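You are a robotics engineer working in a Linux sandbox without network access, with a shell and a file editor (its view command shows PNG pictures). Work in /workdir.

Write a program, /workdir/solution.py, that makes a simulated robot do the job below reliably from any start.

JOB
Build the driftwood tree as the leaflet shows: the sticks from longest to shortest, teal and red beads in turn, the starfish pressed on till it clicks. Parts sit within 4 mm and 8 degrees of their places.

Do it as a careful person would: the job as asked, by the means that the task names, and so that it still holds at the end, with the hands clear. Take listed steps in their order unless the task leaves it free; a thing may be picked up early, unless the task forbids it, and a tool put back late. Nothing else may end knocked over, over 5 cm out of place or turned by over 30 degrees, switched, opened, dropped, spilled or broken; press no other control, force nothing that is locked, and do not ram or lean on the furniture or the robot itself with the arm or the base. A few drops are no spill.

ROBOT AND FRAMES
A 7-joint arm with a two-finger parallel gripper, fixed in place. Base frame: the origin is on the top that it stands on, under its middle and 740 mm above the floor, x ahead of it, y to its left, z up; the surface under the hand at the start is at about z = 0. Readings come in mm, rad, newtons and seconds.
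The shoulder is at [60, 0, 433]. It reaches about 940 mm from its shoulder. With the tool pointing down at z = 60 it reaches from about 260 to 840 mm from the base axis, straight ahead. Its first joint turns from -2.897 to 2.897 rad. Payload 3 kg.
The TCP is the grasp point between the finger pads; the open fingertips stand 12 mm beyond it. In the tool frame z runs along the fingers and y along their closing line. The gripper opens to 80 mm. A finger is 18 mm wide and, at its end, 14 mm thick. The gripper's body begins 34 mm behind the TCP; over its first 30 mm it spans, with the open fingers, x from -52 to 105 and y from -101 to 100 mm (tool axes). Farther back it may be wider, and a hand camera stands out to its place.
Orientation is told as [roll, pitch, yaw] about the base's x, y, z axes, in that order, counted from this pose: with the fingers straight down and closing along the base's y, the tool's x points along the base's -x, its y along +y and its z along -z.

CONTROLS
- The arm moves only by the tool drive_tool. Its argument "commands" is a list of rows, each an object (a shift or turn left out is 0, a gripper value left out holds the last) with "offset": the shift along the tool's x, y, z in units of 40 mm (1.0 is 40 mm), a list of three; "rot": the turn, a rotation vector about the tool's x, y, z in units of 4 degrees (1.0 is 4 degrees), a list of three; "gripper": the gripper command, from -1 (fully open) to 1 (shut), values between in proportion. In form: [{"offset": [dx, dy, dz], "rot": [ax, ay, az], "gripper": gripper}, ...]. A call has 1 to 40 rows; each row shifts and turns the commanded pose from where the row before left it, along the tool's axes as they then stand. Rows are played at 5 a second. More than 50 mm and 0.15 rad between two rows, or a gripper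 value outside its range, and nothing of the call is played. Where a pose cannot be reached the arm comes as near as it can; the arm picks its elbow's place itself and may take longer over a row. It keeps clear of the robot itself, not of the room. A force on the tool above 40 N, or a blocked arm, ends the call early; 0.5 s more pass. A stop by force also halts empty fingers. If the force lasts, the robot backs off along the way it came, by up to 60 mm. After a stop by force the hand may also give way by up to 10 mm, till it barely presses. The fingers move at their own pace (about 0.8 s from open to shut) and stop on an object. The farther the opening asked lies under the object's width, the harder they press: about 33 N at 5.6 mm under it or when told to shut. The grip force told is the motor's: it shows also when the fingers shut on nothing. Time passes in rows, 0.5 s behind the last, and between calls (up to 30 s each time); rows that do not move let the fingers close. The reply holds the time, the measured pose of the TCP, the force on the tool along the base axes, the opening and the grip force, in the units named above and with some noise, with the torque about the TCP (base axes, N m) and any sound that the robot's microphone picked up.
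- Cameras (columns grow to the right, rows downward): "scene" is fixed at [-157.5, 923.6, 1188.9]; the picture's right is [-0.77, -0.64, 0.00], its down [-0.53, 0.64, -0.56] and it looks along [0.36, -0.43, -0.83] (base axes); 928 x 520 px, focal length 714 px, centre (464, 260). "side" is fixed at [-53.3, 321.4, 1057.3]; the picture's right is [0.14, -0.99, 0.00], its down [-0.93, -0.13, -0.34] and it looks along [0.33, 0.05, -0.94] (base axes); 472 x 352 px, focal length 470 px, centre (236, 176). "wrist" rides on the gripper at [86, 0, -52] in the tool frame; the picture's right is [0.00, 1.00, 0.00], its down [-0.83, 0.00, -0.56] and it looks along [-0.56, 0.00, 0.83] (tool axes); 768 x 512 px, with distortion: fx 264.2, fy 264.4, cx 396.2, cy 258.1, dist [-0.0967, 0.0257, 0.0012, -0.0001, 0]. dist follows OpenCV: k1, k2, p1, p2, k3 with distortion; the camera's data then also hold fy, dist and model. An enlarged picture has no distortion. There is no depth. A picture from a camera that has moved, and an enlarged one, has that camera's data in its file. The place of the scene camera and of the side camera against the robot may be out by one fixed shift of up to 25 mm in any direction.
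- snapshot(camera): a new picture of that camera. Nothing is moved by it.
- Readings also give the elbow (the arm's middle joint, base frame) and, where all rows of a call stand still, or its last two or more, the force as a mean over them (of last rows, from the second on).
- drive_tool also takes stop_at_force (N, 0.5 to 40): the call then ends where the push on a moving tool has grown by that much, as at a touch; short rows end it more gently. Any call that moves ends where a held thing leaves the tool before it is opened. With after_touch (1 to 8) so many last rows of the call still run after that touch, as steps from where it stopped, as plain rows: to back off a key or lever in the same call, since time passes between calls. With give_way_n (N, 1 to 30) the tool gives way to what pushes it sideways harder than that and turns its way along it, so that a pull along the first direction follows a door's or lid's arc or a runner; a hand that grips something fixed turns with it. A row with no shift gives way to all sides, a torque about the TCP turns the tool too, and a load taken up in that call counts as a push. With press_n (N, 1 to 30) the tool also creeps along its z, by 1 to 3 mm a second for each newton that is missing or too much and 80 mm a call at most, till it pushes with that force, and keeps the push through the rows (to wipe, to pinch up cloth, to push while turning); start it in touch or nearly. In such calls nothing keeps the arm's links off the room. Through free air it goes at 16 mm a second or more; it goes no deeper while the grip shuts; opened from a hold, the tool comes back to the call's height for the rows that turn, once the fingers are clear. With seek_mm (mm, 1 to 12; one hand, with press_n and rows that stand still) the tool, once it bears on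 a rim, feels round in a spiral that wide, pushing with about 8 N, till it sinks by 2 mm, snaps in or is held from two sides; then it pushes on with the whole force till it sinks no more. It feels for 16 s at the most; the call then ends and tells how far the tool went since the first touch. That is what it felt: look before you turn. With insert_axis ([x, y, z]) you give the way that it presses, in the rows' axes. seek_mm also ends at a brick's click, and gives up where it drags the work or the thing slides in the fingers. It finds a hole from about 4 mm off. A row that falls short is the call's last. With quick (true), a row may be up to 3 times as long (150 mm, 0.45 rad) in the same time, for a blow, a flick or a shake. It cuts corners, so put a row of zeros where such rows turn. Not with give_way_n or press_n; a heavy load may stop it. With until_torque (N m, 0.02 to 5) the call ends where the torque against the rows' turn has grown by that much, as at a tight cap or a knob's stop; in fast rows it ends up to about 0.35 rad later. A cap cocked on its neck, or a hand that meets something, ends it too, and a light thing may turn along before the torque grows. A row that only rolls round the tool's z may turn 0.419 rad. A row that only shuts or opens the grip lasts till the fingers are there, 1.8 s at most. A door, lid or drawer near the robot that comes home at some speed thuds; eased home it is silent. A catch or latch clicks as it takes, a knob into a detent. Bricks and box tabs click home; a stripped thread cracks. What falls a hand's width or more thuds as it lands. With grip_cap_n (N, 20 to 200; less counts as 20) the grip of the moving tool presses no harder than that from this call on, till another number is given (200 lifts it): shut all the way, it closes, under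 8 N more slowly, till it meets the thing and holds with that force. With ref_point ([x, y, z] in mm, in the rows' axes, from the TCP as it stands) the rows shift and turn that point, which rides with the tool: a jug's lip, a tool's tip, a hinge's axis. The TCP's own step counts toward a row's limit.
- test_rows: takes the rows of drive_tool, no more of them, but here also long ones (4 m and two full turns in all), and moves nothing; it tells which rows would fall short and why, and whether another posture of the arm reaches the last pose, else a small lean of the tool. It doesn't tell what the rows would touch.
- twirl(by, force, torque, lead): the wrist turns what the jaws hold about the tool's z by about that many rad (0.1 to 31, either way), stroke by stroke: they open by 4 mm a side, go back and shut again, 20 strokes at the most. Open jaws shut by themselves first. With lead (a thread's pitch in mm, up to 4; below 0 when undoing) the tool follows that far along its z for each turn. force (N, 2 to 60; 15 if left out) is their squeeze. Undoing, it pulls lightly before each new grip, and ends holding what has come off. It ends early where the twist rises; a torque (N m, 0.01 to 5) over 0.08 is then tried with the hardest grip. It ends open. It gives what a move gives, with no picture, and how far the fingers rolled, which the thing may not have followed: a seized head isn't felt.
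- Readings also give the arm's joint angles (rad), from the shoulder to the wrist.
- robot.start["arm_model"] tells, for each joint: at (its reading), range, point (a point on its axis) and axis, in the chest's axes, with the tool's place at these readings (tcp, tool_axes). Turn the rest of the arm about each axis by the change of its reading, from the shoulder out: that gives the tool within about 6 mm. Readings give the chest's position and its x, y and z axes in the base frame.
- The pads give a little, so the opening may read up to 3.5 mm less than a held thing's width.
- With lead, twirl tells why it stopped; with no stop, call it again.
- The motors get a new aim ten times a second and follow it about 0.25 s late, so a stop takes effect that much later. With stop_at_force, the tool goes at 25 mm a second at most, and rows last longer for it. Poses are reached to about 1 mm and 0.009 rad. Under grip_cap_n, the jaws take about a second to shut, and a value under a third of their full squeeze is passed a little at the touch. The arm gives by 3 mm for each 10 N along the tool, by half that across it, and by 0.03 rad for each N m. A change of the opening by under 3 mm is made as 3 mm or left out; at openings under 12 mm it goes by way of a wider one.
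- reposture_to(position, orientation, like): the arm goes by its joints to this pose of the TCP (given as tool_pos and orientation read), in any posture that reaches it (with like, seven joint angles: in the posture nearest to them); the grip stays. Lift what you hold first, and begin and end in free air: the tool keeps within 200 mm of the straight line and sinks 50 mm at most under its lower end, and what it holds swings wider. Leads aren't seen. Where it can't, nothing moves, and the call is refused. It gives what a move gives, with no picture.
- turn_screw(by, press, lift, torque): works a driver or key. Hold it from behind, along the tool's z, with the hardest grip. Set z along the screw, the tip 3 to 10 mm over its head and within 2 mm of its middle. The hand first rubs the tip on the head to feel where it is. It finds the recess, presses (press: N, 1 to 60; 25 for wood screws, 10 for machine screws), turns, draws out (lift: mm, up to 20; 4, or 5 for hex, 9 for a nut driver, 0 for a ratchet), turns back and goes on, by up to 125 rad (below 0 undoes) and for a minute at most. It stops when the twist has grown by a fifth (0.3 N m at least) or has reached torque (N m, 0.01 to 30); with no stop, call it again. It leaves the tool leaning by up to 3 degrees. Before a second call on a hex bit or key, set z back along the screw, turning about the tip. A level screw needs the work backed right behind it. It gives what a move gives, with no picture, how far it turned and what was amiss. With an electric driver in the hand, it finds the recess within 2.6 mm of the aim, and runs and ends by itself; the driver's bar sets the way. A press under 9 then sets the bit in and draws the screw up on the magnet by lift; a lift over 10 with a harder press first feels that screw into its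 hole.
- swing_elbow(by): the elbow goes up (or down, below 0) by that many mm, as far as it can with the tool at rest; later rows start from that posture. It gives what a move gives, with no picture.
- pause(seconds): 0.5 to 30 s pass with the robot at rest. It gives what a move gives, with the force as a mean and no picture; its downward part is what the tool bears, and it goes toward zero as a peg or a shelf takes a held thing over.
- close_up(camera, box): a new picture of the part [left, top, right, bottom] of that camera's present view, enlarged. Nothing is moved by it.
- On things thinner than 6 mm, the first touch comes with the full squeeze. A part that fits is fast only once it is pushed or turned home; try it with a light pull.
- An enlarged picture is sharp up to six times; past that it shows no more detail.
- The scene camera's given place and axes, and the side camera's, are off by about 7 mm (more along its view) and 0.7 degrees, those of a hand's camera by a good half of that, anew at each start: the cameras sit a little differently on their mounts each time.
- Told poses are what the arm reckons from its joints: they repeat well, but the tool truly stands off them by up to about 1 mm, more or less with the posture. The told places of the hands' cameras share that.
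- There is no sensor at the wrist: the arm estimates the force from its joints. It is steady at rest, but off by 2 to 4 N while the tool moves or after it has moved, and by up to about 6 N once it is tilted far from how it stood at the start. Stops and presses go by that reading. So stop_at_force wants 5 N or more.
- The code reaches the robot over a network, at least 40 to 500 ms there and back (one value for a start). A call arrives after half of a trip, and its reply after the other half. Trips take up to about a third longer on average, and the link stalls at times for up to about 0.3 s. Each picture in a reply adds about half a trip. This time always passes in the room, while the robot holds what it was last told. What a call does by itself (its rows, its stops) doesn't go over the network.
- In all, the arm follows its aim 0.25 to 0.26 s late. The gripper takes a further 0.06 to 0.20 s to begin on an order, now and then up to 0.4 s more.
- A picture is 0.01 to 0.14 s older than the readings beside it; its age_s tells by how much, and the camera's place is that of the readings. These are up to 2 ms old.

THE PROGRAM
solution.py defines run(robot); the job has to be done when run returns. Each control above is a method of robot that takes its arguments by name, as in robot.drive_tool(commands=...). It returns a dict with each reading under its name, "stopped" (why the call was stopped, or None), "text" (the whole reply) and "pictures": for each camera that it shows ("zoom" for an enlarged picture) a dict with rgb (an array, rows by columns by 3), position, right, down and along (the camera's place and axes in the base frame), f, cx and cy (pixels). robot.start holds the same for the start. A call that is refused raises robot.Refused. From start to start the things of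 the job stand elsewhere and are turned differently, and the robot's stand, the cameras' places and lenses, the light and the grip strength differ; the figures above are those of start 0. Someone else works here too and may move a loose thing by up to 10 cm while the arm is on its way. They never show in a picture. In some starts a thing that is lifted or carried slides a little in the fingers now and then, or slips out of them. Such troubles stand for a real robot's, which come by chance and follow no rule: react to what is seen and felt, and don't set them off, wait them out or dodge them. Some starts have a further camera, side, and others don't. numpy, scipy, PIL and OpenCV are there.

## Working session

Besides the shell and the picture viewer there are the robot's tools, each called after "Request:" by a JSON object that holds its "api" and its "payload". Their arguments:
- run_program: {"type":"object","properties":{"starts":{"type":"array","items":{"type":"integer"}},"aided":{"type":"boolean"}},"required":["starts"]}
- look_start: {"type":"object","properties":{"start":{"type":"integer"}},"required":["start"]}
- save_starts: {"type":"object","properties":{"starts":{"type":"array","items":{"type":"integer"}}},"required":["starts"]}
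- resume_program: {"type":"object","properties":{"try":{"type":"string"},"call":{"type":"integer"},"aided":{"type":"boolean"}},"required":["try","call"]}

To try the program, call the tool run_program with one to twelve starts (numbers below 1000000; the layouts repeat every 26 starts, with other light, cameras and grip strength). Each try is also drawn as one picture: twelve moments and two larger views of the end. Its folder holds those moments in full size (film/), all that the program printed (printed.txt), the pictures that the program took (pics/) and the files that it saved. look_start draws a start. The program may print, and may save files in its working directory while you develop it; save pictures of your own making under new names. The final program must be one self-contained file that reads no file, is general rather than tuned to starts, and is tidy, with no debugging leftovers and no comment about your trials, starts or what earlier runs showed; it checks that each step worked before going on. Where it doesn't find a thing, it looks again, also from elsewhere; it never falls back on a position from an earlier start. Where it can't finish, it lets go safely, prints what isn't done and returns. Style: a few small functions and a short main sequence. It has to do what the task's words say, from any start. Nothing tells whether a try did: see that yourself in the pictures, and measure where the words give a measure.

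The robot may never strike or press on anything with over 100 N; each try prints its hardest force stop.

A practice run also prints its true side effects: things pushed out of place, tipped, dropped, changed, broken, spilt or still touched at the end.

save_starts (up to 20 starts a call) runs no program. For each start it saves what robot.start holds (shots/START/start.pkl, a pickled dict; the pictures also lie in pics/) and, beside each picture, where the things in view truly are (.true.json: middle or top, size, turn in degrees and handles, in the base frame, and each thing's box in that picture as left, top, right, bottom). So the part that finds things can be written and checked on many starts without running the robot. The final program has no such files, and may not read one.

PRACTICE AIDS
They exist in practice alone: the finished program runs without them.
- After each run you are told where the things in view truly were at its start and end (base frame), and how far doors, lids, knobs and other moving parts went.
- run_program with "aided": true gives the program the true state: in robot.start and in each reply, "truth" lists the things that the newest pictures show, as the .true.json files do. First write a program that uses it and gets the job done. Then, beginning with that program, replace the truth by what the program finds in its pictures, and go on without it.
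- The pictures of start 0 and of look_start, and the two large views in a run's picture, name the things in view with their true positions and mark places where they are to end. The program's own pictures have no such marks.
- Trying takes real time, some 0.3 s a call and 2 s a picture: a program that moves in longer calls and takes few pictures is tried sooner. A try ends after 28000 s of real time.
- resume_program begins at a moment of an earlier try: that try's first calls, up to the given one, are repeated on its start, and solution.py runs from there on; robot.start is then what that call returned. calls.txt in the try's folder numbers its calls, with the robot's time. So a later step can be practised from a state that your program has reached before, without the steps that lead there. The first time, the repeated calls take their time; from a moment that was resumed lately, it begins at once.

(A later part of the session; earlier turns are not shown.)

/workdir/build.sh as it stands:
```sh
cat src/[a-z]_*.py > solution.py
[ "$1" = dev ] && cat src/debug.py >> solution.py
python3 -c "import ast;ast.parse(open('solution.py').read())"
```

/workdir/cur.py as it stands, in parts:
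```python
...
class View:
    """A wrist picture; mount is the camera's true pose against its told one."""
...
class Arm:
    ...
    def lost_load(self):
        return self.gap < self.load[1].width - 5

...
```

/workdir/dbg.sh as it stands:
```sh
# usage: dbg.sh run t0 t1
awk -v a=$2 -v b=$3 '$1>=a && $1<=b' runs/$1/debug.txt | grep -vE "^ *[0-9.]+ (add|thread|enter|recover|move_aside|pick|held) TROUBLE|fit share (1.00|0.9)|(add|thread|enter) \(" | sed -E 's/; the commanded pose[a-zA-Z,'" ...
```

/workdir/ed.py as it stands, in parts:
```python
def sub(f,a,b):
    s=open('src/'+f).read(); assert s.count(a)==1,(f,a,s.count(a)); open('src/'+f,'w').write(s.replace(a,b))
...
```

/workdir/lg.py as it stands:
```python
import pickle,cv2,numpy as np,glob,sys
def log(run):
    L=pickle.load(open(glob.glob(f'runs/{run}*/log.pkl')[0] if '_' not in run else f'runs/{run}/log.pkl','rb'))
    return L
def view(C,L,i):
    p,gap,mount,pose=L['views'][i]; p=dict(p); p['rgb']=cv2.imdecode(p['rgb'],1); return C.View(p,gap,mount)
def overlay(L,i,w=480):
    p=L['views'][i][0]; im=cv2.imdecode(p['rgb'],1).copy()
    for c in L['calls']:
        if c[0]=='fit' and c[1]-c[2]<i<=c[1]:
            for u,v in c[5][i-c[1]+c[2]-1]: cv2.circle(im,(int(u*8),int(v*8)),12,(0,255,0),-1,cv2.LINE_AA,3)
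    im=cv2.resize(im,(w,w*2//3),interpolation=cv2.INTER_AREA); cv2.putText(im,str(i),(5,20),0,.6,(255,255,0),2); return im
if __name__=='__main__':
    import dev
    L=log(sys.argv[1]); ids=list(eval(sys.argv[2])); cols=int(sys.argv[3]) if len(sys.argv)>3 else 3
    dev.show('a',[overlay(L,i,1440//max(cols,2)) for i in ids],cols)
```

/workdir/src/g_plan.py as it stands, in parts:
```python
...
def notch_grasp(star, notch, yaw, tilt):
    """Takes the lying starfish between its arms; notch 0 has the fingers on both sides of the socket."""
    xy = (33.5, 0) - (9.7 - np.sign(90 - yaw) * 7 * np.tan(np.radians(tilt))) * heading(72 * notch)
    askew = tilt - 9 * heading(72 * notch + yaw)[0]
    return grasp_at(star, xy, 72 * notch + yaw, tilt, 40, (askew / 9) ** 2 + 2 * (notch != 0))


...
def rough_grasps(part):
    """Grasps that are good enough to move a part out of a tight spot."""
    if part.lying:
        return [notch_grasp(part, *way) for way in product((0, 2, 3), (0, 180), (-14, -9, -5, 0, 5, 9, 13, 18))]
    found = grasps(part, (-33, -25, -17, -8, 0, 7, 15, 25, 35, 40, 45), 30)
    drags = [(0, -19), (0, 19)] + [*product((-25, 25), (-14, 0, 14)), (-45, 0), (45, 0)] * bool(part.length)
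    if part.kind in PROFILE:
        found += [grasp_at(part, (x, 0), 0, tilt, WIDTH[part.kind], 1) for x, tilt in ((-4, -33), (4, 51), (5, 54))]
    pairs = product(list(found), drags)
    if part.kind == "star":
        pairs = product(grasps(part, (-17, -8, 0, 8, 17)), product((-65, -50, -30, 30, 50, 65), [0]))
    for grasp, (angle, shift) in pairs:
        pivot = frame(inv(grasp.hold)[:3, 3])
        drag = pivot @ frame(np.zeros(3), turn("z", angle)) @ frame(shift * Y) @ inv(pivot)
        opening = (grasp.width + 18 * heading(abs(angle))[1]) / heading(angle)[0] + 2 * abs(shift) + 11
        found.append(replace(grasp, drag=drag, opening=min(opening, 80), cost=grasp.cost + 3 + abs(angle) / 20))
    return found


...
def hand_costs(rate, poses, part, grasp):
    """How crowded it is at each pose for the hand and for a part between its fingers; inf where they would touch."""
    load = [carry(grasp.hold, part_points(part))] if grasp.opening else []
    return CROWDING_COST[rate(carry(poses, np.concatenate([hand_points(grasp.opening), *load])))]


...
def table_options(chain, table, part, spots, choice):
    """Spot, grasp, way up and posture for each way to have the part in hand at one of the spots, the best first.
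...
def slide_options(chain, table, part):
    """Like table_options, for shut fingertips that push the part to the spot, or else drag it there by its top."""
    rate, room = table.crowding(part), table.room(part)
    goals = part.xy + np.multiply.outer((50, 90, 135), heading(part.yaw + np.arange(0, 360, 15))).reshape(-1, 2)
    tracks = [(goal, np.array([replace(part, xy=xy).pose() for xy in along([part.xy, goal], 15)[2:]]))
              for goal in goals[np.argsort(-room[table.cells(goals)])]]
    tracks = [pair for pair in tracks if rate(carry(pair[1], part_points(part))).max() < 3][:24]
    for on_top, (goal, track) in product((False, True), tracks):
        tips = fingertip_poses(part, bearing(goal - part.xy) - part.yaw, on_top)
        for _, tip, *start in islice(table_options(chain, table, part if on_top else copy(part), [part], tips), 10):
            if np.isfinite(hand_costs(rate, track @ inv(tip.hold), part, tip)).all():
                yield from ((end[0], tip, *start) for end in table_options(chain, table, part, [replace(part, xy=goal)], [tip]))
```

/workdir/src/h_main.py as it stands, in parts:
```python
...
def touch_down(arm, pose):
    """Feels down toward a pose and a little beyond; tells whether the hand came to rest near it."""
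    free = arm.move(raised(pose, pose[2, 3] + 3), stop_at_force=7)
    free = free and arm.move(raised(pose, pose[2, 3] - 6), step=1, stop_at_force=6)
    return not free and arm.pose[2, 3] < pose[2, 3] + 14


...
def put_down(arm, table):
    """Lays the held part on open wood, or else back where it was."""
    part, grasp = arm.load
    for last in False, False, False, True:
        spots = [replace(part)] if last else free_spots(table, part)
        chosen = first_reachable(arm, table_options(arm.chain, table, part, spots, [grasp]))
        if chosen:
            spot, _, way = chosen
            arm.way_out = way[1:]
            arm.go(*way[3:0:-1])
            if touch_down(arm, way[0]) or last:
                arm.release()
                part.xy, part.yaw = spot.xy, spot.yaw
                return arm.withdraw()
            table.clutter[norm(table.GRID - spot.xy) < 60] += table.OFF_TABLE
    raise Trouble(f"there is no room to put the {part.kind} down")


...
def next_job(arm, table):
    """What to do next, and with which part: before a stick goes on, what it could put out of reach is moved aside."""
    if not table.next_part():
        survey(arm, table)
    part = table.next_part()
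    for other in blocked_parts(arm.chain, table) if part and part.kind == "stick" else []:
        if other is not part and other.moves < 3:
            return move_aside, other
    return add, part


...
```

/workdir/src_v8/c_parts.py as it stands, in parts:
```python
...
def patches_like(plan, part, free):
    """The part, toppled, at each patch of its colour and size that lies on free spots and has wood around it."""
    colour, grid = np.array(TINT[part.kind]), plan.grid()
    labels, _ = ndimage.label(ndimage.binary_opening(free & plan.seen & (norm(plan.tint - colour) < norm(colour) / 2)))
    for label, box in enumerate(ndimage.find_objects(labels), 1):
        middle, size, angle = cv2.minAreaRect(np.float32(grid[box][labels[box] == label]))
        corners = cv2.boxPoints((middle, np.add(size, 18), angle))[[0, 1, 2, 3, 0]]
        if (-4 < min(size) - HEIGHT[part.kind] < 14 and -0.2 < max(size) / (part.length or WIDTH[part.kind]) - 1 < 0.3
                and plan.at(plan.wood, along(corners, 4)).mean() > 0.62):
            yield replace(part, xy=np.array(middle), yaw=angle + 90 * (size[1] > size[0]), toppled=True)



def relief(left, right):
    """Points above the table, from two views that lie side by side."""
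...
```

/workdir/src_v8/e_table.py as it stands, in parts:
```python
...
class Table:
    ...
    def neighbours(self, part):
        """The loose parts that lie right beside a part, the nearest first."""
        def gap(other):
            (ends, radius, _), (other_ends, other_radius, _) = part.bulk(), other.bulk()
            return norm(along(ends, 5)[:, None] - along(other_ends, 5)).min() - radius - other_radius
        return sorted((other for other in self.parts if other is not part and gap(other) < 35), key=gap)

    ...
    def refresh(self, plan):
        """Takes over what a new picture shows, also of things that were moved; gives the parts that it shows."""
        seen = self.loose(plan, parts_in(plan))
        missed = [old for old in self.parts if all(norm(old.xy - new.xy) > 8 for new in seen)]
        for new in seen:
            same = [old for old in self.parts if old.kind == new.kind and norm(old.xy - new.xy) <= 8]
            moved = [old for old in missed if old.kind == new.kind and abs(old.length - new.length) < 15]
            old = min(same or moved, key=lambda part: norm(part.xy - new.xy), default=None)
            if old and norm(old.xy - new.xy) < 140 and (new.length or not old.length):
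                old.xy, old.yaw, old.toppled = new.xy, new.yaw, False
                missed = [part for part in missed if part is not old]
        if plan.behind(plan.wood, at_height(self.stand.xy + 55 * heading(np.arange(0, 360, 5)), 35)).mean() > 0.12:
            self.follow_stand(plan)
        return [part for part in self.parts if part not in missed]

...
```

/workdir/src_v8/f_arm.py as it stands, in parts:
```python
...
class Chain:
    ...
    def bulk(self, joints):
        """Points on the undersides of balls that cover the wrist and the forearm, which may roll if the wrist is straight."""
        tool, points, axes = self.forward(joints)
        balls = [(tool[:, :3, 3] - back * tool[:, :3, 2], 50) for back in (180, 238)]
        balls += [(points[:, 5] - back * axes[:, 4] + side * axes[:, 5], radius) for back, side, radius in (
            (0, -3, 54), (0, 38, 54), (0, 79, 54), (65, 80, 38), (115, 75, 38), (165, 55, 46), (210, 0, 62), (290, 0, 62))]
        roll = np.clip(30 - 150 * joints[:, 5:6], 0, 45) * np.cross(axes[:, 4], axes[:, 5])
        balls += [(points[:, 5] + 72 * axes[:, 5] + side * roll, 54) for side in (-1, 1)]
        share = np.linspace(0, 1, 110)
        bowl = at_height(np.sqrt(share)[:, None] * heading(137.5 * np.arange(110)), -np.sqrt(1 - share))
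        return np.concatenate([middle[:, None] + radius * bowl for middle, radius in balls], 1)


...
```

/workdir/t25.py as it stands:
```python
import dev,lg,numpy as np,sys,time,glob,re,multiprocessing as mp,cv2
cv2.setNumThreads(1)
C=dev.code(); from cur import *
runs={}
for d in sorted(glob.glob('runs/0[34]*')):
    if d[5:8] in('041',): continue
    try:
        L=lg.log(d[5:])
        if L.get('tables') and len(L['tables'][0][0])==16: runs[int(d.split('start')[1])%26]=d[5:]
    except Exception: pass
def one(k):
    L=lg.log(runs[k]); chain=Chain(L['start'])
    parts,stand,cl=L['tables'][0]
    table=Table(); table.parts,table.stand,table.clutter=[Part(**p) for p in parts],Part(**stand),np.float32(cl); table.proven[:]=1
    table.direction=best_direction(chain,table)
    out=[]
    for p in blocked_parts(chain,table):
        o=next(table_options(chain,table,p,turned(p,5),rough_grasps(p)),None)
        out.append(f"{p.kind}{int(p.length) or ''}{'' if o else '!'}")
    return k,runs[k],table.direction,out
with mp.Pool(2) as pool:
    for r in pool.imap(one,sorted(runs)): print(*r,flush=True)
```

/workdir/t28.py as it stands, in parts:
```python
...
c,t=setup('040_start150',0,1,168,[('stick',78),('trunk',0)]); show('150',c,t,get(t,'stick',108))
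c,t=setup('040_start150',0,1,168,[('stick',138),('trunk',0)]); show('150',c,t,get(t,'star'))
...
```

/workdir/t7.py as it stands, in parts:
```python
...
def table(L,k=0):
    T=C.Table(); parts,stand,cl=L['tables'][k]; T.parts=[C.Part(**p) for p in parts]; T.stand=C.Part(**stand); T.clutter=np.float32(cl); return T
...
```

```bash
cd /workdir && python3 - <<'E'
from ed import *
sub('e_table.py','(new.length or not old.length):','(new.length or not old.length or old.toppled):')
sub('g_plan.py','''    """Grasps that are good enough to move a part out of a tight spot."""
    if part.lying:
        return [notch_grasp(part, *way) for way in product((0, 2, 3), (0, 180), (-14, -9, -5, 0, 5, 9, 13, 18))]
''','''    """Grasps that are good enough to move a part out of a tight spot; the starfish's low notches come last."""
    if part.lying:
        notches = (0, 2, 3) if part.moves > 3 else (0,)
        return [notch_grasp(part, *way) for way in product(notches, (0, 180), (-14, -9, -5, 0, 5, 9, 13, 18))]
''')
sub('h_main.py','other.moves < 3','other.moves < 6')
sub('h_main.py','if touch_down(arm, way[0]) or last:','if touch_down(arm, way[0]) or last or arm.lost_load():')
E
python3 - <<'E'
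s=open('/workdir/t25.py').read()
s=s.replace('''        out.append(f"{p.kind}{int(p.length) or ''}{'' if o else '!'}")''','''        t=''
        if not o:
            o=next(slide_options(chain,table,p),None); t=f" {np.round(p.xy)} n{len(table.neighbours(p))} "+(f"slide {np.round(o[0].xy-p.xy)} z{o[2][0][2,3]:.0f}" if o else 'NONE')
        out.append(f"{p.kind}{int(p.length) or ''}{t}")''')
s=s.replace('sorted(runs))','(0,3,4,5,7,8,9,10,12,13,16,17,20,21,22,23,24))')
open('/workdir/t33.py','w').write(s)
E
time python3 - < t33.py
```

```text
0 040_start130 60 ['stick168', 'star [ 232. -160.] n0 slide [35. 35.] z16']
3 039_start107 24 ['red', 'star']
4 040_start134 72 ['stick78', 'star']
5 040_start135 120 ['stick78', 'star']
7 040_start137 48 ['stick78', 'star']
8 044_start164 156 ['stick168', 'star [ 485. -131.] n0 slide [41. 29.] z16']
9 039_start113 96 ['star']
10 039_start114 132 ['star [ 215. -425.] n2 slide [-49.  -9.] z17']
12 039_start116 24 ['star']
13 040_start117 72 ['stick78', 'star [ 509. -116.] n1 slide [-17. -47.] z14']
16 039_start120 12 ['teal', 'teal', 'star']
17 044_start173 48 ['teal']
20 044_start176 168 ['stick108 [ 493. -129.] n1 slide [104.  86.] z29', 'star [  22. -158.] n1 slide [ -67. -117.] z29']
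21 039_start125 36 ['teal', 'stick228', 'star']
22 039_start126 120 ['red', 'star']
23 044_start179 120 ['teal [414. 299.] n1 slide [-48. -13.] z25', 'stick78']
24 036_start24 84 ['red', 'star']
real	2m44.162s
user	5m8.378s
sys	0m4.799s
```

```bash
cd /workdir && sh build.sh dev && rm -rf src_v8 && cp -r src src_v8
```

```text
(no output)
```

Request:
{"api": "run_program", "payload": {"starts": [182,190,166,169,202,199]}}

```text
start 182: the program ran to its end; ended at 1368 s after 758 calls; force stops 0; side effects: none; picture: runs/045_start182/film.png
truly, at the start (base frame, mm): stone tree stand middle [310.0, 330.0, 137.0], turned -90.0 degrees; trunk piece middle [200.0, 174.0, 14.0], turned 134.0 degrees; driftwood stick middle [225.0, 441.0, 8.0], turned 6.0 degrees; teal bead middle [482.0, 114.0, 7.0], turned 163.0 degrees; driftwood stick middle [221.0, 90.0, 8.0], turned 2.0 degrees; red bead middle [386.0, 72.0, 7.0], turned 54.0 degrees; driftwood stick middle [386.0, 585.0, 8.0], turned -103.0 degrees; teal bead middle [78.0, 322.0, 7.0], turned -129.0 degrees; driftwood stick middle [424.0, 357.0, 8.0], turned 91.0 degrees; red bead middle [444.0, 169.0, 7.0], turned -34.0 degrees; driftwood stick middle [287.0, -14.0, 8.0], turned 8.0 degrees; teal bead middle [282.0, 161.0, 7.0], turned -1.0 degrees; driftwood stick middle [217.0, 636.0, 8.0], turned -60.0 degrees; red bead middle [190.0, 341.0, 7.0], turned -151.0 degrees; driftwood stick middle [484.0, -38.0, 8.0], turned -74.0 degrees; teal bead middle [375.0, 158.0, 7.0], turned 121.0 degrees
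truly, at the end (base frame, mm): stone tree stand middle [310.0, 330.0, 137.0], turned -90.0 degrees; trunk piece middle [310.0, 330.0, 49.0], turned 166.0 degrees; driftwood stick middle [309.0, 329.0, 70.0], turned -119.0 degrees; teal bead middle [310.0, 329.0, 251.0], turned -30.0 degrees; driftwood stick middle [309.0, 330.0, 98.0], turned 85.0 degrees; red bead middle [310.0, 331.0, 223.0], turned 98.0 degrees; driftwood stick middle [310.0, 329.0, 126.0], turned -139.0 degrees; teal bead middle [309.0, 330.0, 140.0], turned -159.0 degrees; driftwood stick middle [309.0, 329.0, 154.0], turned 75.0 degrees; red bead middle [311.0, 329.0, 168.0], turned -17.0 degrees; driftwood stick middle [310.0, 329.0, 182.0], turned 38.0 degrees; teal bead middle [310.0, 330.0, 195.0], turned 83.0 degrees; driftwood stick middle [311.0, 330.0, 209.0], turned -103.0 degrees; red bead middle [310.0, 330.0, 112.0], turned 148.0 degrees; driftwood stick middle [310.0, 329.0, 237.0], turned 54.0 degrees; teal bead middle [310.0, 331.0, 84.0], turned -140.0 degrees
Trying again: the teal has slipped.
Trying again: the teal has slipped.
The tree is built.

start 190: the program ran to its end; ended at 1235 s after 739 calls; force stops 0; side effects: none; picture: runs/045_start190/film.png
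truly, at the start (base frame, mm): stone tree stand middle [460.0, 27.0, 137.0], turned -137.0 degrees; trunk piece middle [314.0, -65.0, 14.0], turned 119.0 degrees; driftwood stick middle [568.0, 163.0, 8.0], turned -51.0 degrees; teal bead middle [425.0, 141.0, 7.0], turned -176.0 degrees; driftwood stick middle [331.0, -317.0, 8.0], turned -141.0 degrees; red bead middle [241.0, 8.0, 7.0], turned -8.0 degrees; driftwood stick middle [707.0, 269.0, 8.0], turned 122.0 degrees; teal bead middle [388.0, 210.0, 7.0], turned 155.0 degrees; driftwood stick middle [553.0, 89.0, 8.0], turned -42.0 degrees; red bead middle [299.0, 61.0, 7.0], turned -18.0 degrees; driftwood stick middle [268.0, -264.0, 8.0], turned 29.0 degrees; teal bead middle [236.0, -190.0, 7.0], turned 22.0 degrees; driftwood stick middle [598.0, 243.0, 8.0], turned 133.0 degrees; red bead middle [367.0, 106.0, 7.0], turned 173.0 degrees; driftwood stick middle [53.0, -232.0, 8.0], turned -72.0 degrees; teal bead middle [423.0, -338.0, 7.0], turned 64.0 degrees
truly, at the end (base frame, mm): stone tree stand middle [460.0, 27.0, 137.0], turned -137.0 degrees; trunk piece middle [460.0, 27.0, 49.0], turned 112.0 degrees; driftwood stick middle [460.0, 25.0, 70.0], turned -23.0 degrees; teal bead middle [460.0, 26.0, 84.0], turned 130.0 degrees; driftwood stick middle [460.0, 28.0, 98.0], turned 0.0 degrees; red bead middle [460.0, 26.0, 223.0], turned 14.0 degrees; driftwood stick middle [460.0, 26.0, 126.0], turned -44.0 degrees; teal bead middle [460.0, 27.0, 140.0], turned 131.0 degrees; driftwood stick middle [460.0, 26.0, 154.0], turned -9.0 degrees; red bead middle [459.0, 26.0, 168.0], turned -151.0 degrees; driftwood stick middle [460.0, 25.0, 182.0], turned -47.0 degrees; teal bead middle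 [459.0, 26.0, 195.0], turned 73.0 degrees; driftwood stick middle [459.0, 27.0, 209.0], turned 174.0 degrees; red bead middle [460.0, 27.0, 112.0], turned 88.0 degrees; driftwood stick middle [459.0, 26.0, 237.0], turned -30.0 degrees; teal bead middle [461.0, 26.0, 251.0], turned 163.0 degrees
Trying again: the arm was stopped: stopped in row 4: the held thing left the tool; the commanded pose is now the measured one.
Trying again: the arm was stopped: stopped in row 6: the held thing left the tool; the commanded pose is now the measured one.
Trying again: the arm was stopped: stopped in row 7: the held thing left the tool; the commanded pose is now the measured one.
The tree is built.

start 166: the program ran to its end; ended at 1336 s after 711 calls; force stops 0; side effects: none; picture: runs/045_start166/film.png
truly, at the start (base frame, mm): stone tree stand middle [310.0, -287.0, 137.0], turned 178.0 degrees; trunk piece middle [314.0, -461.0, 14.0], turned 142.0 degrees; driftwood stick middle [520.0, -321.0, 8.0], turned -87.0 degrees; teal bead middle [423.0, -160.0, 7.0], turned 172.0 degrees; driftwood stick middle [80.0, -432.0, 8.0], turned 79.0 degrees; red bead middle [381.0, -426.0, 7.0], turned 25.0 degrees; driftwood stick middle [680.0, -397.0, 8.0], turned -113.0 degrees; teal bead middle [202.0, -299.0, 7.0], turned 81.0 degrees; driftwood stick middle [444.0, -319.0, 8.0], turned -103.0 degrees; red bead middle [260.0, -414.0, 7.0], turned -109.0 degrees; driftwood stick middle [-39.0, -503.0, 8.0], turned -99.0 degrees; teal bead middle [348.0, -177.0, 7.0], turned -3.0 degrees; driftwood stick middle [581.0, -184.0, 8.0], turned -91.0 degrees; red bead middle [200.0, -355.0, 7.0], turned -120.0 degrees; driftwood stick middle [-95.0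, -310.0, 8.0], turned 152.0 degrees; teal bead middle [111.0, -197.0, 7.0], turned 81.0 degrees
truly, at the end (base frame, mm): stone tree stand middle [310.0, -287.0, 137.0], turned 178.0 degrees; trunk piece middle [310.0, -287.0, 49.0], turned 169.0 degrees; driftwood stick middle [309.0, -287.0, 70.0], turned -47.0 degrees; teal bead middle [309.0, -288.0, 195.0], turned 154.0 degrees; driftwood stick middle [309.0, -287.0, 98.0], turned -23.0 degrees; red bead middle [311.0, -288.0, 112.0], turned 78.0 degrees; driftwood stick middle [310.0, -288.0, 126.0], turned 113.0 degrees; teal bead middle [311.0, -286.0, 84.0], turned -175.0 degrees; driftwood stick middle [309.0, -287.0, 154.0], turned 146.0 degrees; red bead middle [310.0, -287.0, 168.0], turned -59.0 degrees; driftwood stick middle [309.0, -287.0, 182.0], turned -70.0 degrees; teal bead middle [310.0, -287.0, 140.0], turned -96.0 degrees; driftwood stick middle [310.0, -287.0, 209.0], turned -28.0 degrees; red bead middle [309.0, -287.0, 223.0], turned -126.0 degrees; driftwood stick middle [309.0, -287.0, 237.0], turned -53.0 degrees; teal bead middle [311.0, -287.0, 251.0], turned 154.0 degrees
The tree is built.

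start 169: the program ran to its end; ended at 1755 s after 839 calls; force stops 0; side effects: none; picture: runs/045_start169/film.png
truly, at the start (base frame, mm): stone tree stand middle [497.0, 67.0, 137.0], turned -136.0 degrees; trunk piece middle [553.0, -100.0, 14.0], turned 156.0 degrees; driftwood stick middle [438.0, 165.0, 8.0], turned 48.0 degrees; teal bead middle [613.0, 29.0, 7.0], turned -131.0 degrees; driftwood stick middle [255.0, -53.0, 8.0], turned 46.0 degrees; red bead middle [397.0, -175.0, 7.0], turned -111.0 degrees; driftwood stick middle [738.0, 312.0, 8.0], turned 130.0 degrees; teal bead middle [359.0, -32.0, 7.0], turned -53.0 degrees; driftwood stick middle [618.0, 161.0, 8.0], turned -33.0 degrees; red bead middle [278.0, 163.0, 7.0], turned 129.0 degrees; driftwood stick middle [407.0, -329.0, 8.0], turned 103.0 degrees; teal bead middle [673.0, 45.0, 7.0], turned -61.0 degrees; driftwood stick middle [709.0, 206.0, 8.0], turned -73.0 degrees; red bead middle [415.0, -67.0, 7.0], turned 72.0 degrees; driftwood stick middle [96.0, -158.0, 8.0], turned 140.0 degrees; teal bead middle [489.0, -268.0, 7.0], turned -42.0 degrees
truly, at the end (base frame, mm): stone tree stand middle [497.0, 67.0, 137.0], turned -136.0 degrees; trunk piece middle [497.0, 66.0, 49.0], turned -144.0 degrees; driftwood stick middle [496.0, 67.0, 70.0], turned 73.0 degrees; teal bead middle [496.0, 67.0, 84.0], turned -99.0 degrees; driftwood stick middle [497.0, 67.0, 98.0], turned 96.0 degrees; red bead middle [498.0, 67.0, 223.0], turned -65.0 degrees; driftwood stick middle [498.0, 67.0, 126.0], turned 52.0 degrees; teal bead middle [497.0, 67.0, 140.0], turned 79.0 degrees; driftwood stick middle [497.0, 67.0, 154.0], turned 86.0 degrees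; red bead middle [498.0, 66.0, 168.0], turned 112.0 degrees; driftwood stick middle [497.0, 66.0, 182.0], turned -130.0 degrees; teal bead middle [497.0, 66.0, 195.0], turned 1.0 degrees; driftwood stick middle [498.0, 66.0, 209.0], turned -90.0 degrees; red bead middle [497.0, 66.0, 112.0], turned -171.0 degrees; driftwood stick middle [497.0, 66.0, 237.0], turned -113.0 degrees; teal bead middle [498.0, 66.0, 251.0], turned 90.0 degrees
Trying again: the arm was stopped: stopped in row 8: the held thing left the tool; the commanded pose is now the measured one.
Trying again: the arm was stopped: stopped in row 5: the held thing left the tool; the commanded pose is now the measured one.
The tree is built.

start 202: the program ran to its end; ended at 1280 s after 742 calls; force stops 0; side effects: none; picture: runs/045_start202/film.png
truly, at the start (base frame, mm): stone tree stand middle [428.0, -23.0, 137.0], turned 34.0 degrees; trunk piece middle [303.0, 29.0, 14.0], turned 170.0 degrees; driftwood stick middle [679.0, 131.0, 8.0], turned 40.0 degrees; teal bead middle [364.0, 117.0, 7.0], turned 143.0 degrees; driftwood stick middle [345.0, -253.0, 8.0], turned -42.0 degrees; red bead middle [215.0, -284.0, 7.0], turned -46.0 degrees; driftwood stick middle [565.0, 264.0, 8.0], turned -174.0 degrees; teal bead middle [260.0, 147.0, 7.0], turned -117.0 degrees; driftwood stick middle [504.0, 66.0, 8.0], turned -46.0 degrees; red bead middle [80.0, -286.0, 7.0], turned 64.0 degrees; driftwood stick middle [115.0, -169.0, 8.0], turned -48.0 degrees; teal bead middle [313.0, -298.0, 7.0], turned -159.0 degrees; driftwood stick middle [493.0, -128.0, 8.0], turned -138.0 degrees; red bead middle [345.0, 167.0, 7.0], turned -87.0 degrees; driftwood stick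 middle [413.0, -190.0, 8.0], turned 162.0 degrees; teal bead middle [279.0, 84.0, 7.0], turned -150.0 degrees
truly, at the end (base frame, mm): stone tree stand middle [428.0, -23.0, 137.0], turned 34.0 degrees; trunk piece middle [428.0, -22.0, 49.0], turned 38.0 degrees; driftwood stick middle [429.0, -23.0, 70.0], turned -11.0 degrees; teal bead middle [428.0, -23.0, 84.0], turned 56.0 degrees; driftwood stick middle [428.0, -23.0, 98.0], turned 12.0 degrees; red bead middle [429.0, -24.0, 168.0], turned 10.0 degrees; driftwood stick middle [428.0, -24.0, 126.0], turned 149.0 degrees; teal bead middle [427.0, -23.0, 195.0], turned -160.0 degrees; driftwood stick middle [428.0, -24.0, 154.0], turned -177.0 degrees; red bead middle [428.0, -22.0, 223.0], turned -171.0 degrees; driftwood stick middle [427.0, -23.0, 182.0], turned -34.0 degrees; teal bead middle [429.0, -23.0, 251.0], turned -126.0 degrees; driftwood stick middle [427.0, -23.0, 209.0], turned 6.0 degrees; red bead middle [428.0, -24.0, 112.0], turned -122.0 degrees; driftwood stick middle [428.0, -23.0, 237.0], turned 162.0 degrees; teal bead middle [428.0, -24.0, 140.0], turned 147.0 degrees
Trying again: the stick is not where it was seen.
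The tree is built.

start 199: the program ran to its end; ended at 1223 s after 662 calls; force stops 0; side effects: none; picture: runs/045_start199/film.png
truly, at the start (base frame, mm): stone tree stand middle [326.0, 390.0, 137.0], turned -85.0 degrees; trunk piece middle [283.0, 126.0, 14.0], turned 65.0 degrees; driftwood stick middle [251.0, 549.0, 8.0], turned 0.0 degrees; teal bead middle [346.0, 189.0, 7.0], turned 62.0 degrees; driftwood stick middle [205.0, 389.0, 8.0], turned -92.0 degrees; red bead middle [286.0, 68.0, 7.0], turned -156.0 degrees; driftwood stick middle [202.0, 736.0, 8.0], turned -3.0 degrees; teal bead middle [167.0, -14.0, 7.0], turned -144.0 degrees; driftwood stick middle [179.0, 615.0, 8.0], turned -13.0 degrees; red bead middle [338.0, 79.0, 7.0], turned -167.0 degrees; driftwood stick middle [471.0, 96.0, 8.0], turned 176.0 degrees; teal bead middle [339.0, 286.0, 7.0], turned 78.0 degrees; driftwood stick middle [422.0, 677.0, 8.0], turned -161.0 degrees; red bead middle [450.0, 266.0, 7.0], turned 74.0 degrees; driftwood stick middle [435.0, 184.0, 8.0], turned -61.0 degrees; teal bead middle [235.0, 180.0, 7.0], turned 154.0 degrees
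truly, at the end (base frame, mm): stone tree stand middle [326.0, 390.0, 137.0], turned -85.0 degrees; trunk piece middle [326.0, 390.0, 49.0], turned 38.0 degrees; driftwood stick middle [326.0, 389.0, 70.0], turned -131.0 degrees; teal bead middle [326.0, 389.0, 140.0], turned 159.0 degrees; driftwood stick middle [327.0, 389.0, 98.0], turned -107.0 degrees; red bead middle [325.0, 389.0, 223.0], turned -119.0 degrees; driftwood stick middle [326.0, 390.0, 126.0], turned -149.0 degrees; teal bead middle [327.0, 389.0, 251.0], turned -91.0 degrees; driftwood stick middle [326.0, 390.0, 154.0], turned -118.0 degrees; red bead middle [326.0, 391.0, 168.0], turned -89.0 degrees; driftwood stick middle [326.0, 390.0, 182.0], turned 26.0 degrees; teal bead middle [327.0, 391.0, 84.0], turned -174.0 degrees; driftwood stick middle [326.0, 391.0, 209.0], turned 66.0 degrees; red bead middle [326.0, 391.0, 112.0], turned -19.0 degrees; driftwood stick middle [326.0, 390.0, 237.0], turned -139.0 degrees; teal bead middle [326.0, 390.0, 195.0], turned -127.0 degrees
The tree is built.
```

```bash
cd /workdir; for s in 182 190 166 169 202 199; do echo "== $s"; grep -E "slide_out|TROUBLE|left the tool|None snap|look_at \(<star|blocked" runs/045_start$s/debug.txt | grep -vE "^ *[0-9.]+ (add|thread|enter|recover|move_aside) TROUBLE|pick TROUBLE the arm" | sed -E 's/; the commanded pose[a-zA-Z ]*//; s/\[[0-9.]+s, view/[v/' | cut -c1-130; done; sh dbg.sh 045_start182 0 2000 | grep -B9 "held TROUBLE" | cut -c1-120; grep -n -B9 "held TROUBLE" runs/045_start182/debug.txt | cut -c1-130
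```

```text
== 182
  220.5 slide_out (<stick168 [425.5 446.8] 89>) -> None [v 21]
  284.4 look_at (<star [ 230.9 -162. ] 150 lying>) -> True [v 24]
  316.0 slide_out (<star [ 256.9 -118.5] 150 lying>) -> None [v 24]
  329.0 look_at (<star [ 245.8 -142.5] 150 lying>) -> True [v 25]
  493.4 held TROUBLE the teal has slipped
  997.6 held TROUBLE the teal has slipped
 1298.4 look_at (<star [201.9 522.9] 40 lying>) -> True [v 145]
 1349.0    reply None snap [315.5, 327.7, 285.0] [-3.0, -1.2, 25.2] 36.3 []
== 190
  163.1    reply stopped in row 2: the held thing left the tool[460.1, 26.5, 246.2] [2.0, 0.6, -1.6] 5.8 []
  222.8 look_at (<star [ 484.7 -133.3] 50 lying>) -> True [v 23]
  250.3 slide_out (<star [ 524.2 -104.7] 50 lying>) -> None [v 23]
  256.9 look_at (<star [ 518.1 -110.8] 40 lying>) -> True [v 24]
  284.1 slide_out (<star [ 397.9 -168. ] 40 lying>) -> None [v 24]
  313.6    reply stopped in row 4: the held thing left the tool[573.1, 63.6, 364.5] [2.4, 0.3, -0.2] 0.0 []
  450.0    reply stopped in row 6: the held thing left the tool[280.7, -353.8, 109.9] [0.2, -0.6, -1.5] 0.0 []
  591.5    reply stopped in row 7: the held thing left the tool[679.3, 310.2, 136.6] [1.2, 0.7, -1.6] 0.0 []
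 1116.4 look_at (<star [ 408.7 -174.1] 50 lying>) -> True [v 144]
 1122.2 look_at (<star [ 405.6 -169.3] 40 lying>) -> True [v 145]
 1161.9 slide_out (<star [ 337.  -228.6] 40 lying>) -> None [v 145]
 1170.9 look_at (<star [ 359.  -216.5] 60 lying>) -> True [v 146]
 1222.1    reply None snap [458.3, 21.1, 285.3] [-3.9, -0.4, 24.9] 36.4 []
== 166
  197.1 look_at (<star [ 215.8 -423.2] 190 lying>) -> True [v 21]
  253.7 look_at (<star [ 216.6 -423.8] 190 lying>) -> True [v 24]
  314.5 look_at (<star [ 215.5 -425.4] 190 lying>) -> True [v 27]
  339.1 slide_out (<star [ 165.6 -433.9] 190 lying>) -> None [v 27]
  349.8 look_at (<star [ 173.1 -432.2] 200 lying>) -> True [v 28]
 1257.6 look_at (<star [-149.1 -421. ] 150 lying>) -> True [v 140]
 1321.2    reply None snap [306.1, -289.8, 285.3] [-1.8, 3.4, 27.0] 36.0 []
== 169
  161.7    reply stopped in row 8: the held thing left the tool[554.9, -100.3, 148.6] [2.0, 1.4, -1.4] 0.0 []
  353.3 look_at (<star [ 510.3 -118.7] 220 lying>) -> True [v 29]
  383.0 slide_out (<star [549.6 -85.9] 220 lying>) -> None [v 29]
  397.8 look_at (<star [534.7 -98.8] 220 lying>) -> True [v 30]
  427.4 slide_out (<star [ 489.8 -118.9] 220 lying>) -> None [v 30]
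  437.4 look_at (<star [ 531.9 -101.7] 220 lying>) -> True [v 31]
  500.8 look_at (<star [530.  -99.6] 220 lying>) -> True [v 34]
  538.6 slide_out (<star [ 408.  -156.3] 220 lying>) -> None [v 34]
  699.5    reply stopped in row 5: the held thing left the tool[317.5, 44.2, 44.0] [0.5, 0.9, 1.3] 0.0 []
 1514.7 look_at (<star [ 519.2 -105.1] 220 lying>) -> True [v 150]
 1520.5 look_at (<star [ 519.3 -106. ] 220 lying>) -> True [v 151]
 1558.6 slide_out (<star [ 397.  -162.5] 220 lying>) -> None [v 151]
 1561.3 look_at (<star [ 505.1 -111.4] 220 lying>) -> True [v 152]
 1567.5 look_at (<star [ 503.3 -111.2] 220 lying>) -> True [v 153]
 1602.3 slide_out (<star [ 381.7 -167.5] 220 lying>) -> None [v 153]
 1605.0 look_at (<star [ 461.8 -131.4] 220 lying>) -> True [v 154]
 1612.9 look_at (<star [ 461.9 -130.2] 220 lying>) -> True [v 155]
 1664.0 look_at (<star [ 438.1 -314.9] 230 lying>) -> True [v 157]
 1732.2    reply None snap [503.1, 64.1, 285.8] [-2.2, -0.5, 24.9] 36.8 []
== 202
  247.4 slide_out (<stick108 [ 422.8 -185. ] -141>) -> None [v 24]
  316.0 look_at (<star [  24. -157.] 270 lying>) -> True [v 27]
  330.0 pick TROUBLE the stick is not where it was seen
  340.7 look_at (<star [  23. -157.] 270 lying>) -> True [v 30]
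  353.4 look_at (<star [  22. -158.] 270 lying>) -> True [v 31]
  410.9 look_at (<star [  23. -157.] 270 lying>) -> True [v 34]
  444.4 slide_out (<star [ 139.8 -224.4] 270 lying>) -> None [v 34]
 1222.8 look_at (<star [ 102.8 -202.4] 270 lying>) -> True [v 145]
 1265.9    reply None snap [428.2, -30.1, 286.5] [-2.5, 0.5, 26.2] 36.7 []
== 199
  252.8 look_at (<star [ 229.6 -140.7] 30 lying>) -> True [v 23]
 1162.2 look_at (<star [ 320.9 -111.1] 40 lying>) -> True [v 135]
 1209.1    reply None snap [330.6, 387.1, 285.3] [-7.5, -6.2, 21.8] 36.4 []
144-  477.4 measured (<teal [282. 160.] 345>) -> <teal [280.9 160.9] 345> [0.3s, view 37]
145-  488.8 pick (<teal [282. 160.] 0>) -> True [0.5s, view 37]
146-  493.4    fit share 0.65 shift [ 0.9   1.99 -2.39] turn [ 5.5 -2.8  0. ]
147-  493.4    fit share 0.57 shift [0.05 0.77 1.77] turn [ 3.3 -0.9  0. ]
148-  493.4    fit share 0.48 shift [-0.02  0.12  0.01] turn [-0.4 -0.  -0. ]
149-  493.4    fit share 0.42 shift [-0.2  -0.38  4.72] turn [ 0.7 -1.3 -0. ]
150-  493.4    fit share 0.52 shift [-0.03 -1.19  1.35] turn [-5.5 -0.8 -0. ]
151-  493.4    fit share 0.42 shift [ 1.34 -0.3  -2.66] turn [-1.8 -6.3 -0. ]
152-  493.4    fit share 0.23 shift [-2.24 -4.81 11.24] turn [-14.3   4.5   0. ]
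153:  493.4 held TROUBLE the teal has slipped
--
404-  975.8 measured (<teal [481.8 112.9] 285>) -> <teal [482.2 113.9] 285> [0.4s, view 105]
405-  987.4 pick (<teal [481.8 112.9] 0>) -> True [0.7s, view 105]
406-  997.6    fit share 0.69 shift [ 0.25  1.08 -2.65] turn [ 1.5 -1.  -0. ]
407-  997.6    fit share 0.69 shift [-0.23  0.29  1.63] turn [ 1.5 -0.9 -0. ]
408-  997.6    fit share 0.60 shift [-2.42 -1.57  1.09] turn [-6.8  8.8 -0. ]
409-  997.6    fit share 0.49 shift [ 0.24 -0.52  3.64] turn [-0.3 -4.   0. ]
410-  997.6    fit share 0.53 shift [1.13 0.53 3.94] turn [ 4.4 -8.6 -0. ]
411-  997.6    fit share 0.47 shift [1.39 1.54 3.23] turn [ 9.4 -9.6 -0. ]
412-  997.6    fit share 0.19 shift [-2.49 -2.17  8.81] turn [-1.7  6.9  0. ]
413:  997.6 held TROUBLE the teal has slipped
```

```bash
cd /workdir && python3 lg.py 045_start182 '[38,106]' 2
```

```text
(no output)
```

View /workdir/view/a.png

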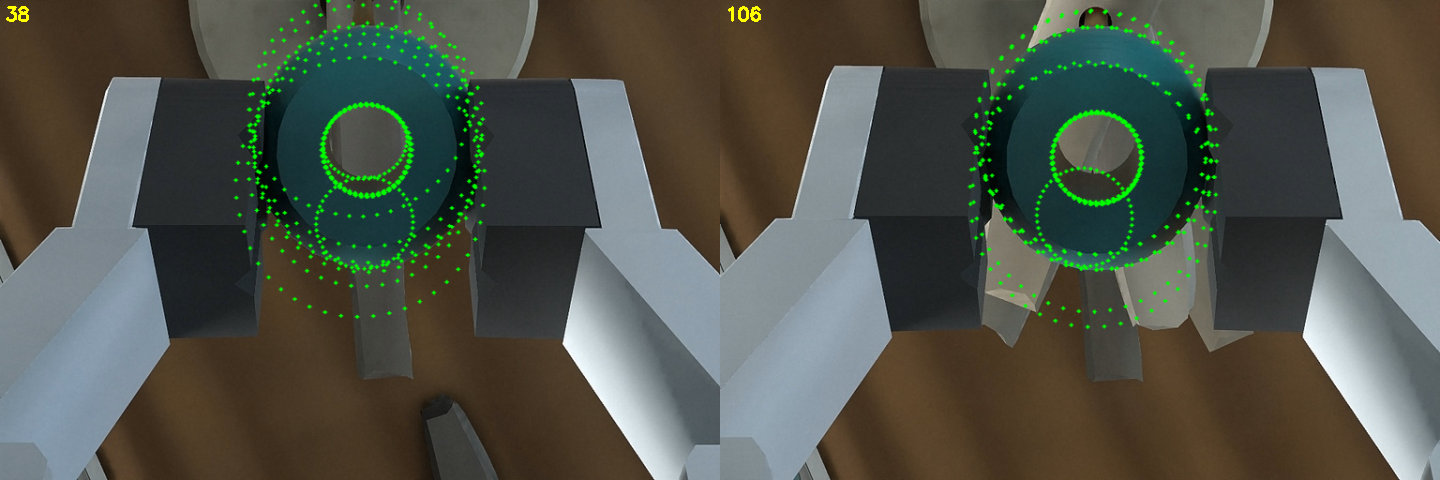

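```bash
cd /workdir && python3 - <<'E'
from ed import *
sub('c_parts.py','toppled=True)\n\n\n\ndef relief','toppled=True)\n\n\ndef relief')
sub('f_arm.py','''        """Points on the undersides of balls that cover the wrist and the forearm, which may roll if the wrist is straight."""''','''        """Points on the undersides of balls that cover the wrist and the forearm; a straight wrist lets it roll."""''')
sub('g_plan.py','''                yield from ((end[0], tip, *start) for end in table_options(chain, table, part, [replace(part, xy=goal)], [tip]))
''','''                ends = table_options(chain, table, part, [replace(part, xy=goal)], [tip])
                yield from ((spot, tip, *start) for spot, *_ in ends)
''')
E
sh build.sh && cp solution.py solution_clean_v9.py && rm -rf src_v9 && cp -r src src_v9
grep -nE "say\(|debug|pickle|open\(|truth|import time|start[0-9]|TODO" solution.py; echo "--- comments/prints"; grep -nE "#|print\(" solution.py | cut -c1-140; echo "--- long"; awk 'length>125{print FILENAME":"NR": "length}' solution.py; wc -l solution.py
python3 - <<'E'
import ast,re
s=open('/workdir/solution.py').read(); t=ast.parse(s)
names=[n.name for n in ast.walk(t) if isinstance(n,(ast.FunctionDef,ast.ClassDef))]+[a.asname or a.name for n in ast.walk(t) if isinstance(n,(ast.Import,ast.ImportFrom)) for a in n.names]
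names+=[x.id for n in t.body if isinstance(n,ast.Assign) for tt in n.targets for x in ast.walk(tt) if isinstance(x,ast.Name)]
print('unused',[n for n in names if len(re.findall(r'\b%s\b'%n,s))<2])
print('longest',sorted([(n.end_lineno-n.lineno+1,n.name) for n in ast.walk(t) if isinstance(n,ast.FunctionDef)])[-5:])
E
python3 - < t28.py | grep -A1 Part | grep "to \["
```

```text
--- comments/prints
20:# The kit in the leaflet's order: FAN maps the sticks' lengths to their angles from above.
42:# ---------------------------------------------------------------- geometry
135:# ---------------------------------------------------------------- pictures
219:# ---------------------------------------------------------------- finding the parts
307:# ---------------------------------------------------------------- outlines, as rows of point and direction
515:# ---------------------------------------------------------------- what is on the table
711:# ---------------------------------------------------------------- the arm
871:# ---------------------------------------------------------------- choosing grasps and ways
1136:# ---------------------------------------------------------------- looking
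1240:# ---------------------------------------------------------------- handling
1424:    print(f"The stick of {stick.length} mm may still be turned.")
1427:# ---------------------------------------------------------------- the job
1507:            print(f"Trying again: {trouble}.")
1531:        print(f"Stopped: {trouble}.")
1534:    print("Not done: " + ", ".join(undone) if undone else "The tree is built.")
--- long
solution.py:1060: 134
1534 solution.py
unused []
longest [(19, 'rod_fit'), (20, 'stick_at'), (24, 'thread'), (25, 'take_stock'), (26, 'pick')]
   to [-70. -57.] from [61. 50.] [ -9. 501. -42.  15.  16.] 0.8 0.8
   to [ 87. -23.] from [-55. -18.] [-118.  198.   -2.   45.   17.] 3.2 3.5
   to [47. 17.] from [-33.   5.] [-18. 412.   8. -15.  16.] 1.8 3.1
   to [-38. -32.] from [13. 48.] [-34. 181.  44.  45.  17.] 3.2 5.6
   to [-133.   23.] from [31. 11.] [ 52. 776. -62. -30.  29.] 1.5 3.9
   to [111.  77.] from [-16. -22.] [-46. 215. -24.  15.  16.] 1.8 0.8
   to [130.  35.] from [0. 0.] [ 83. 254.  -8.  30.  28.] 2.5 6.9
```

```bash
cd /workdir && cmp solution.py solution_clean_v9.py; awk 'length>120{print FILENAME": "FNR": "length}' src/*.py; grep -n "" solution.py | sed -n 1050,1066p
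```

```text
src/b_view.py: 63: 125
src/d_fit.py: 66: 124
src/d_fit.py: 87: 124
src/debug.py: 10: 162
src/debug.py: 12: 160
src/debug.py: 28: 149
src/debug.py: 31: 300
src/debug.py: 36: 170
src/debug.py: 37: 140
src/debug.py: 49: 127
src/debug.py: 51: 187
src/debug.py: 55: 232
src/debug.py: 70: 133
src/debug.py: 71: 139
src/debug.py: 72: 148
src/e_table.py: 17: 121
src/e_table.py: 18: 122
src/e_table.py: 27: 124
src/e_table.py: 129: 125
src/f_arm.py: 45: 123
src/f_arm.py: 134: 123
src/g_plan.py: 137: 123
src/g_plan.py: 190: 134
src/g_plan.py: 246: 121
src/h_main.py: 269: 123
1050:    rate, seat, poses, costs = table.crowding(part, True), table.tops()[-1], [], []
1051:    if part.kind == "stick":
1052:        yaws, extra = direction + FAN[part.length] + np.array([0, 180]), 0
1053:    else:
1054:        yaws = direction + np.arange(0, 360, 15 if part.kind == "star" else 30)
1055:        extra = 8 * (np.abs(wrap(yaws - direction - 90, 180)) > 1) * (part.kind == "star")
1056:    for grasp in choice:
1057:        z = lowest(table, part, grasp)
1058:        low = [frame(at_height(table.stand.xy, z), turn("z", yaw)) @ inv(grasp.hold) for yaw in yaws]
1059:        poses.append(np.array([[pose, *lookouts(pose, grasp.hold), raised(pose)] for pose in low]))
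1060:        costs.append(hand_costs(rate, poses[-1], part, grasp) + np.reshape(extra + (z - seat) / (30 if part.length else 70), (-1, 1)))
1061:    costs, angles = arm_costs(chain, table.crowding(part), np.reshape(poses, (-1, 4, 4)), np.ravel(costs))
1062:    angles = angles.reshape(len(choice), -1, 4, 7)
1063:    costs = np.where(np.ptp(angles, axis=2).max(2) < 1.3, costs.reshape(len(choice), -1, 4).max(2), np.inf)
1064:    return [(costs[k, best], poses[k][best, 0], angles[k, best, 3]) for k, best in enumerate(costs.argmin(1))]
1065:
1066:
```

```bash
cd /workdir && python3 - <<'E'
from ed import *
sub('g_plan.py','''        costs.append(hand_costs(rate, poses[-1], part, grasp) + np.reshape(extra + (z - seat) / (30 if part.length else 70), (-1, 1)))
''','''        fall = (z - seat) / (30 if part.length else 70)
        costs.append(hand_costs(rate, poses[-1], part, grasp) + np.reshape(extra + fall, (-1, 1)))
''')
E
sh build.sh && diff solution.py solution_clean_v9.py; python3 -c "import ast;ast.parse(open('solution.py').read())" && cp solution.py solution_clean_v10.py; wc -l solution.py; grep -n "open(\|pickle\|truth\|debug" solution.py
```

```text
1060,1061c1060
<         fall = (z - seat) / (30 if part.length else 70)
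<         costs.append(hand_costs(rate, poses[-1], part, grasp) + np.reshape(extra + fall, (-1, 1)))
---
>         costs.append(hand_costs(rate, poses[-1], part, grasp) + np.reshape(extra + (z - seat) / (30 if part.length else 70), (-1, 1)))
1535 solution.py
```

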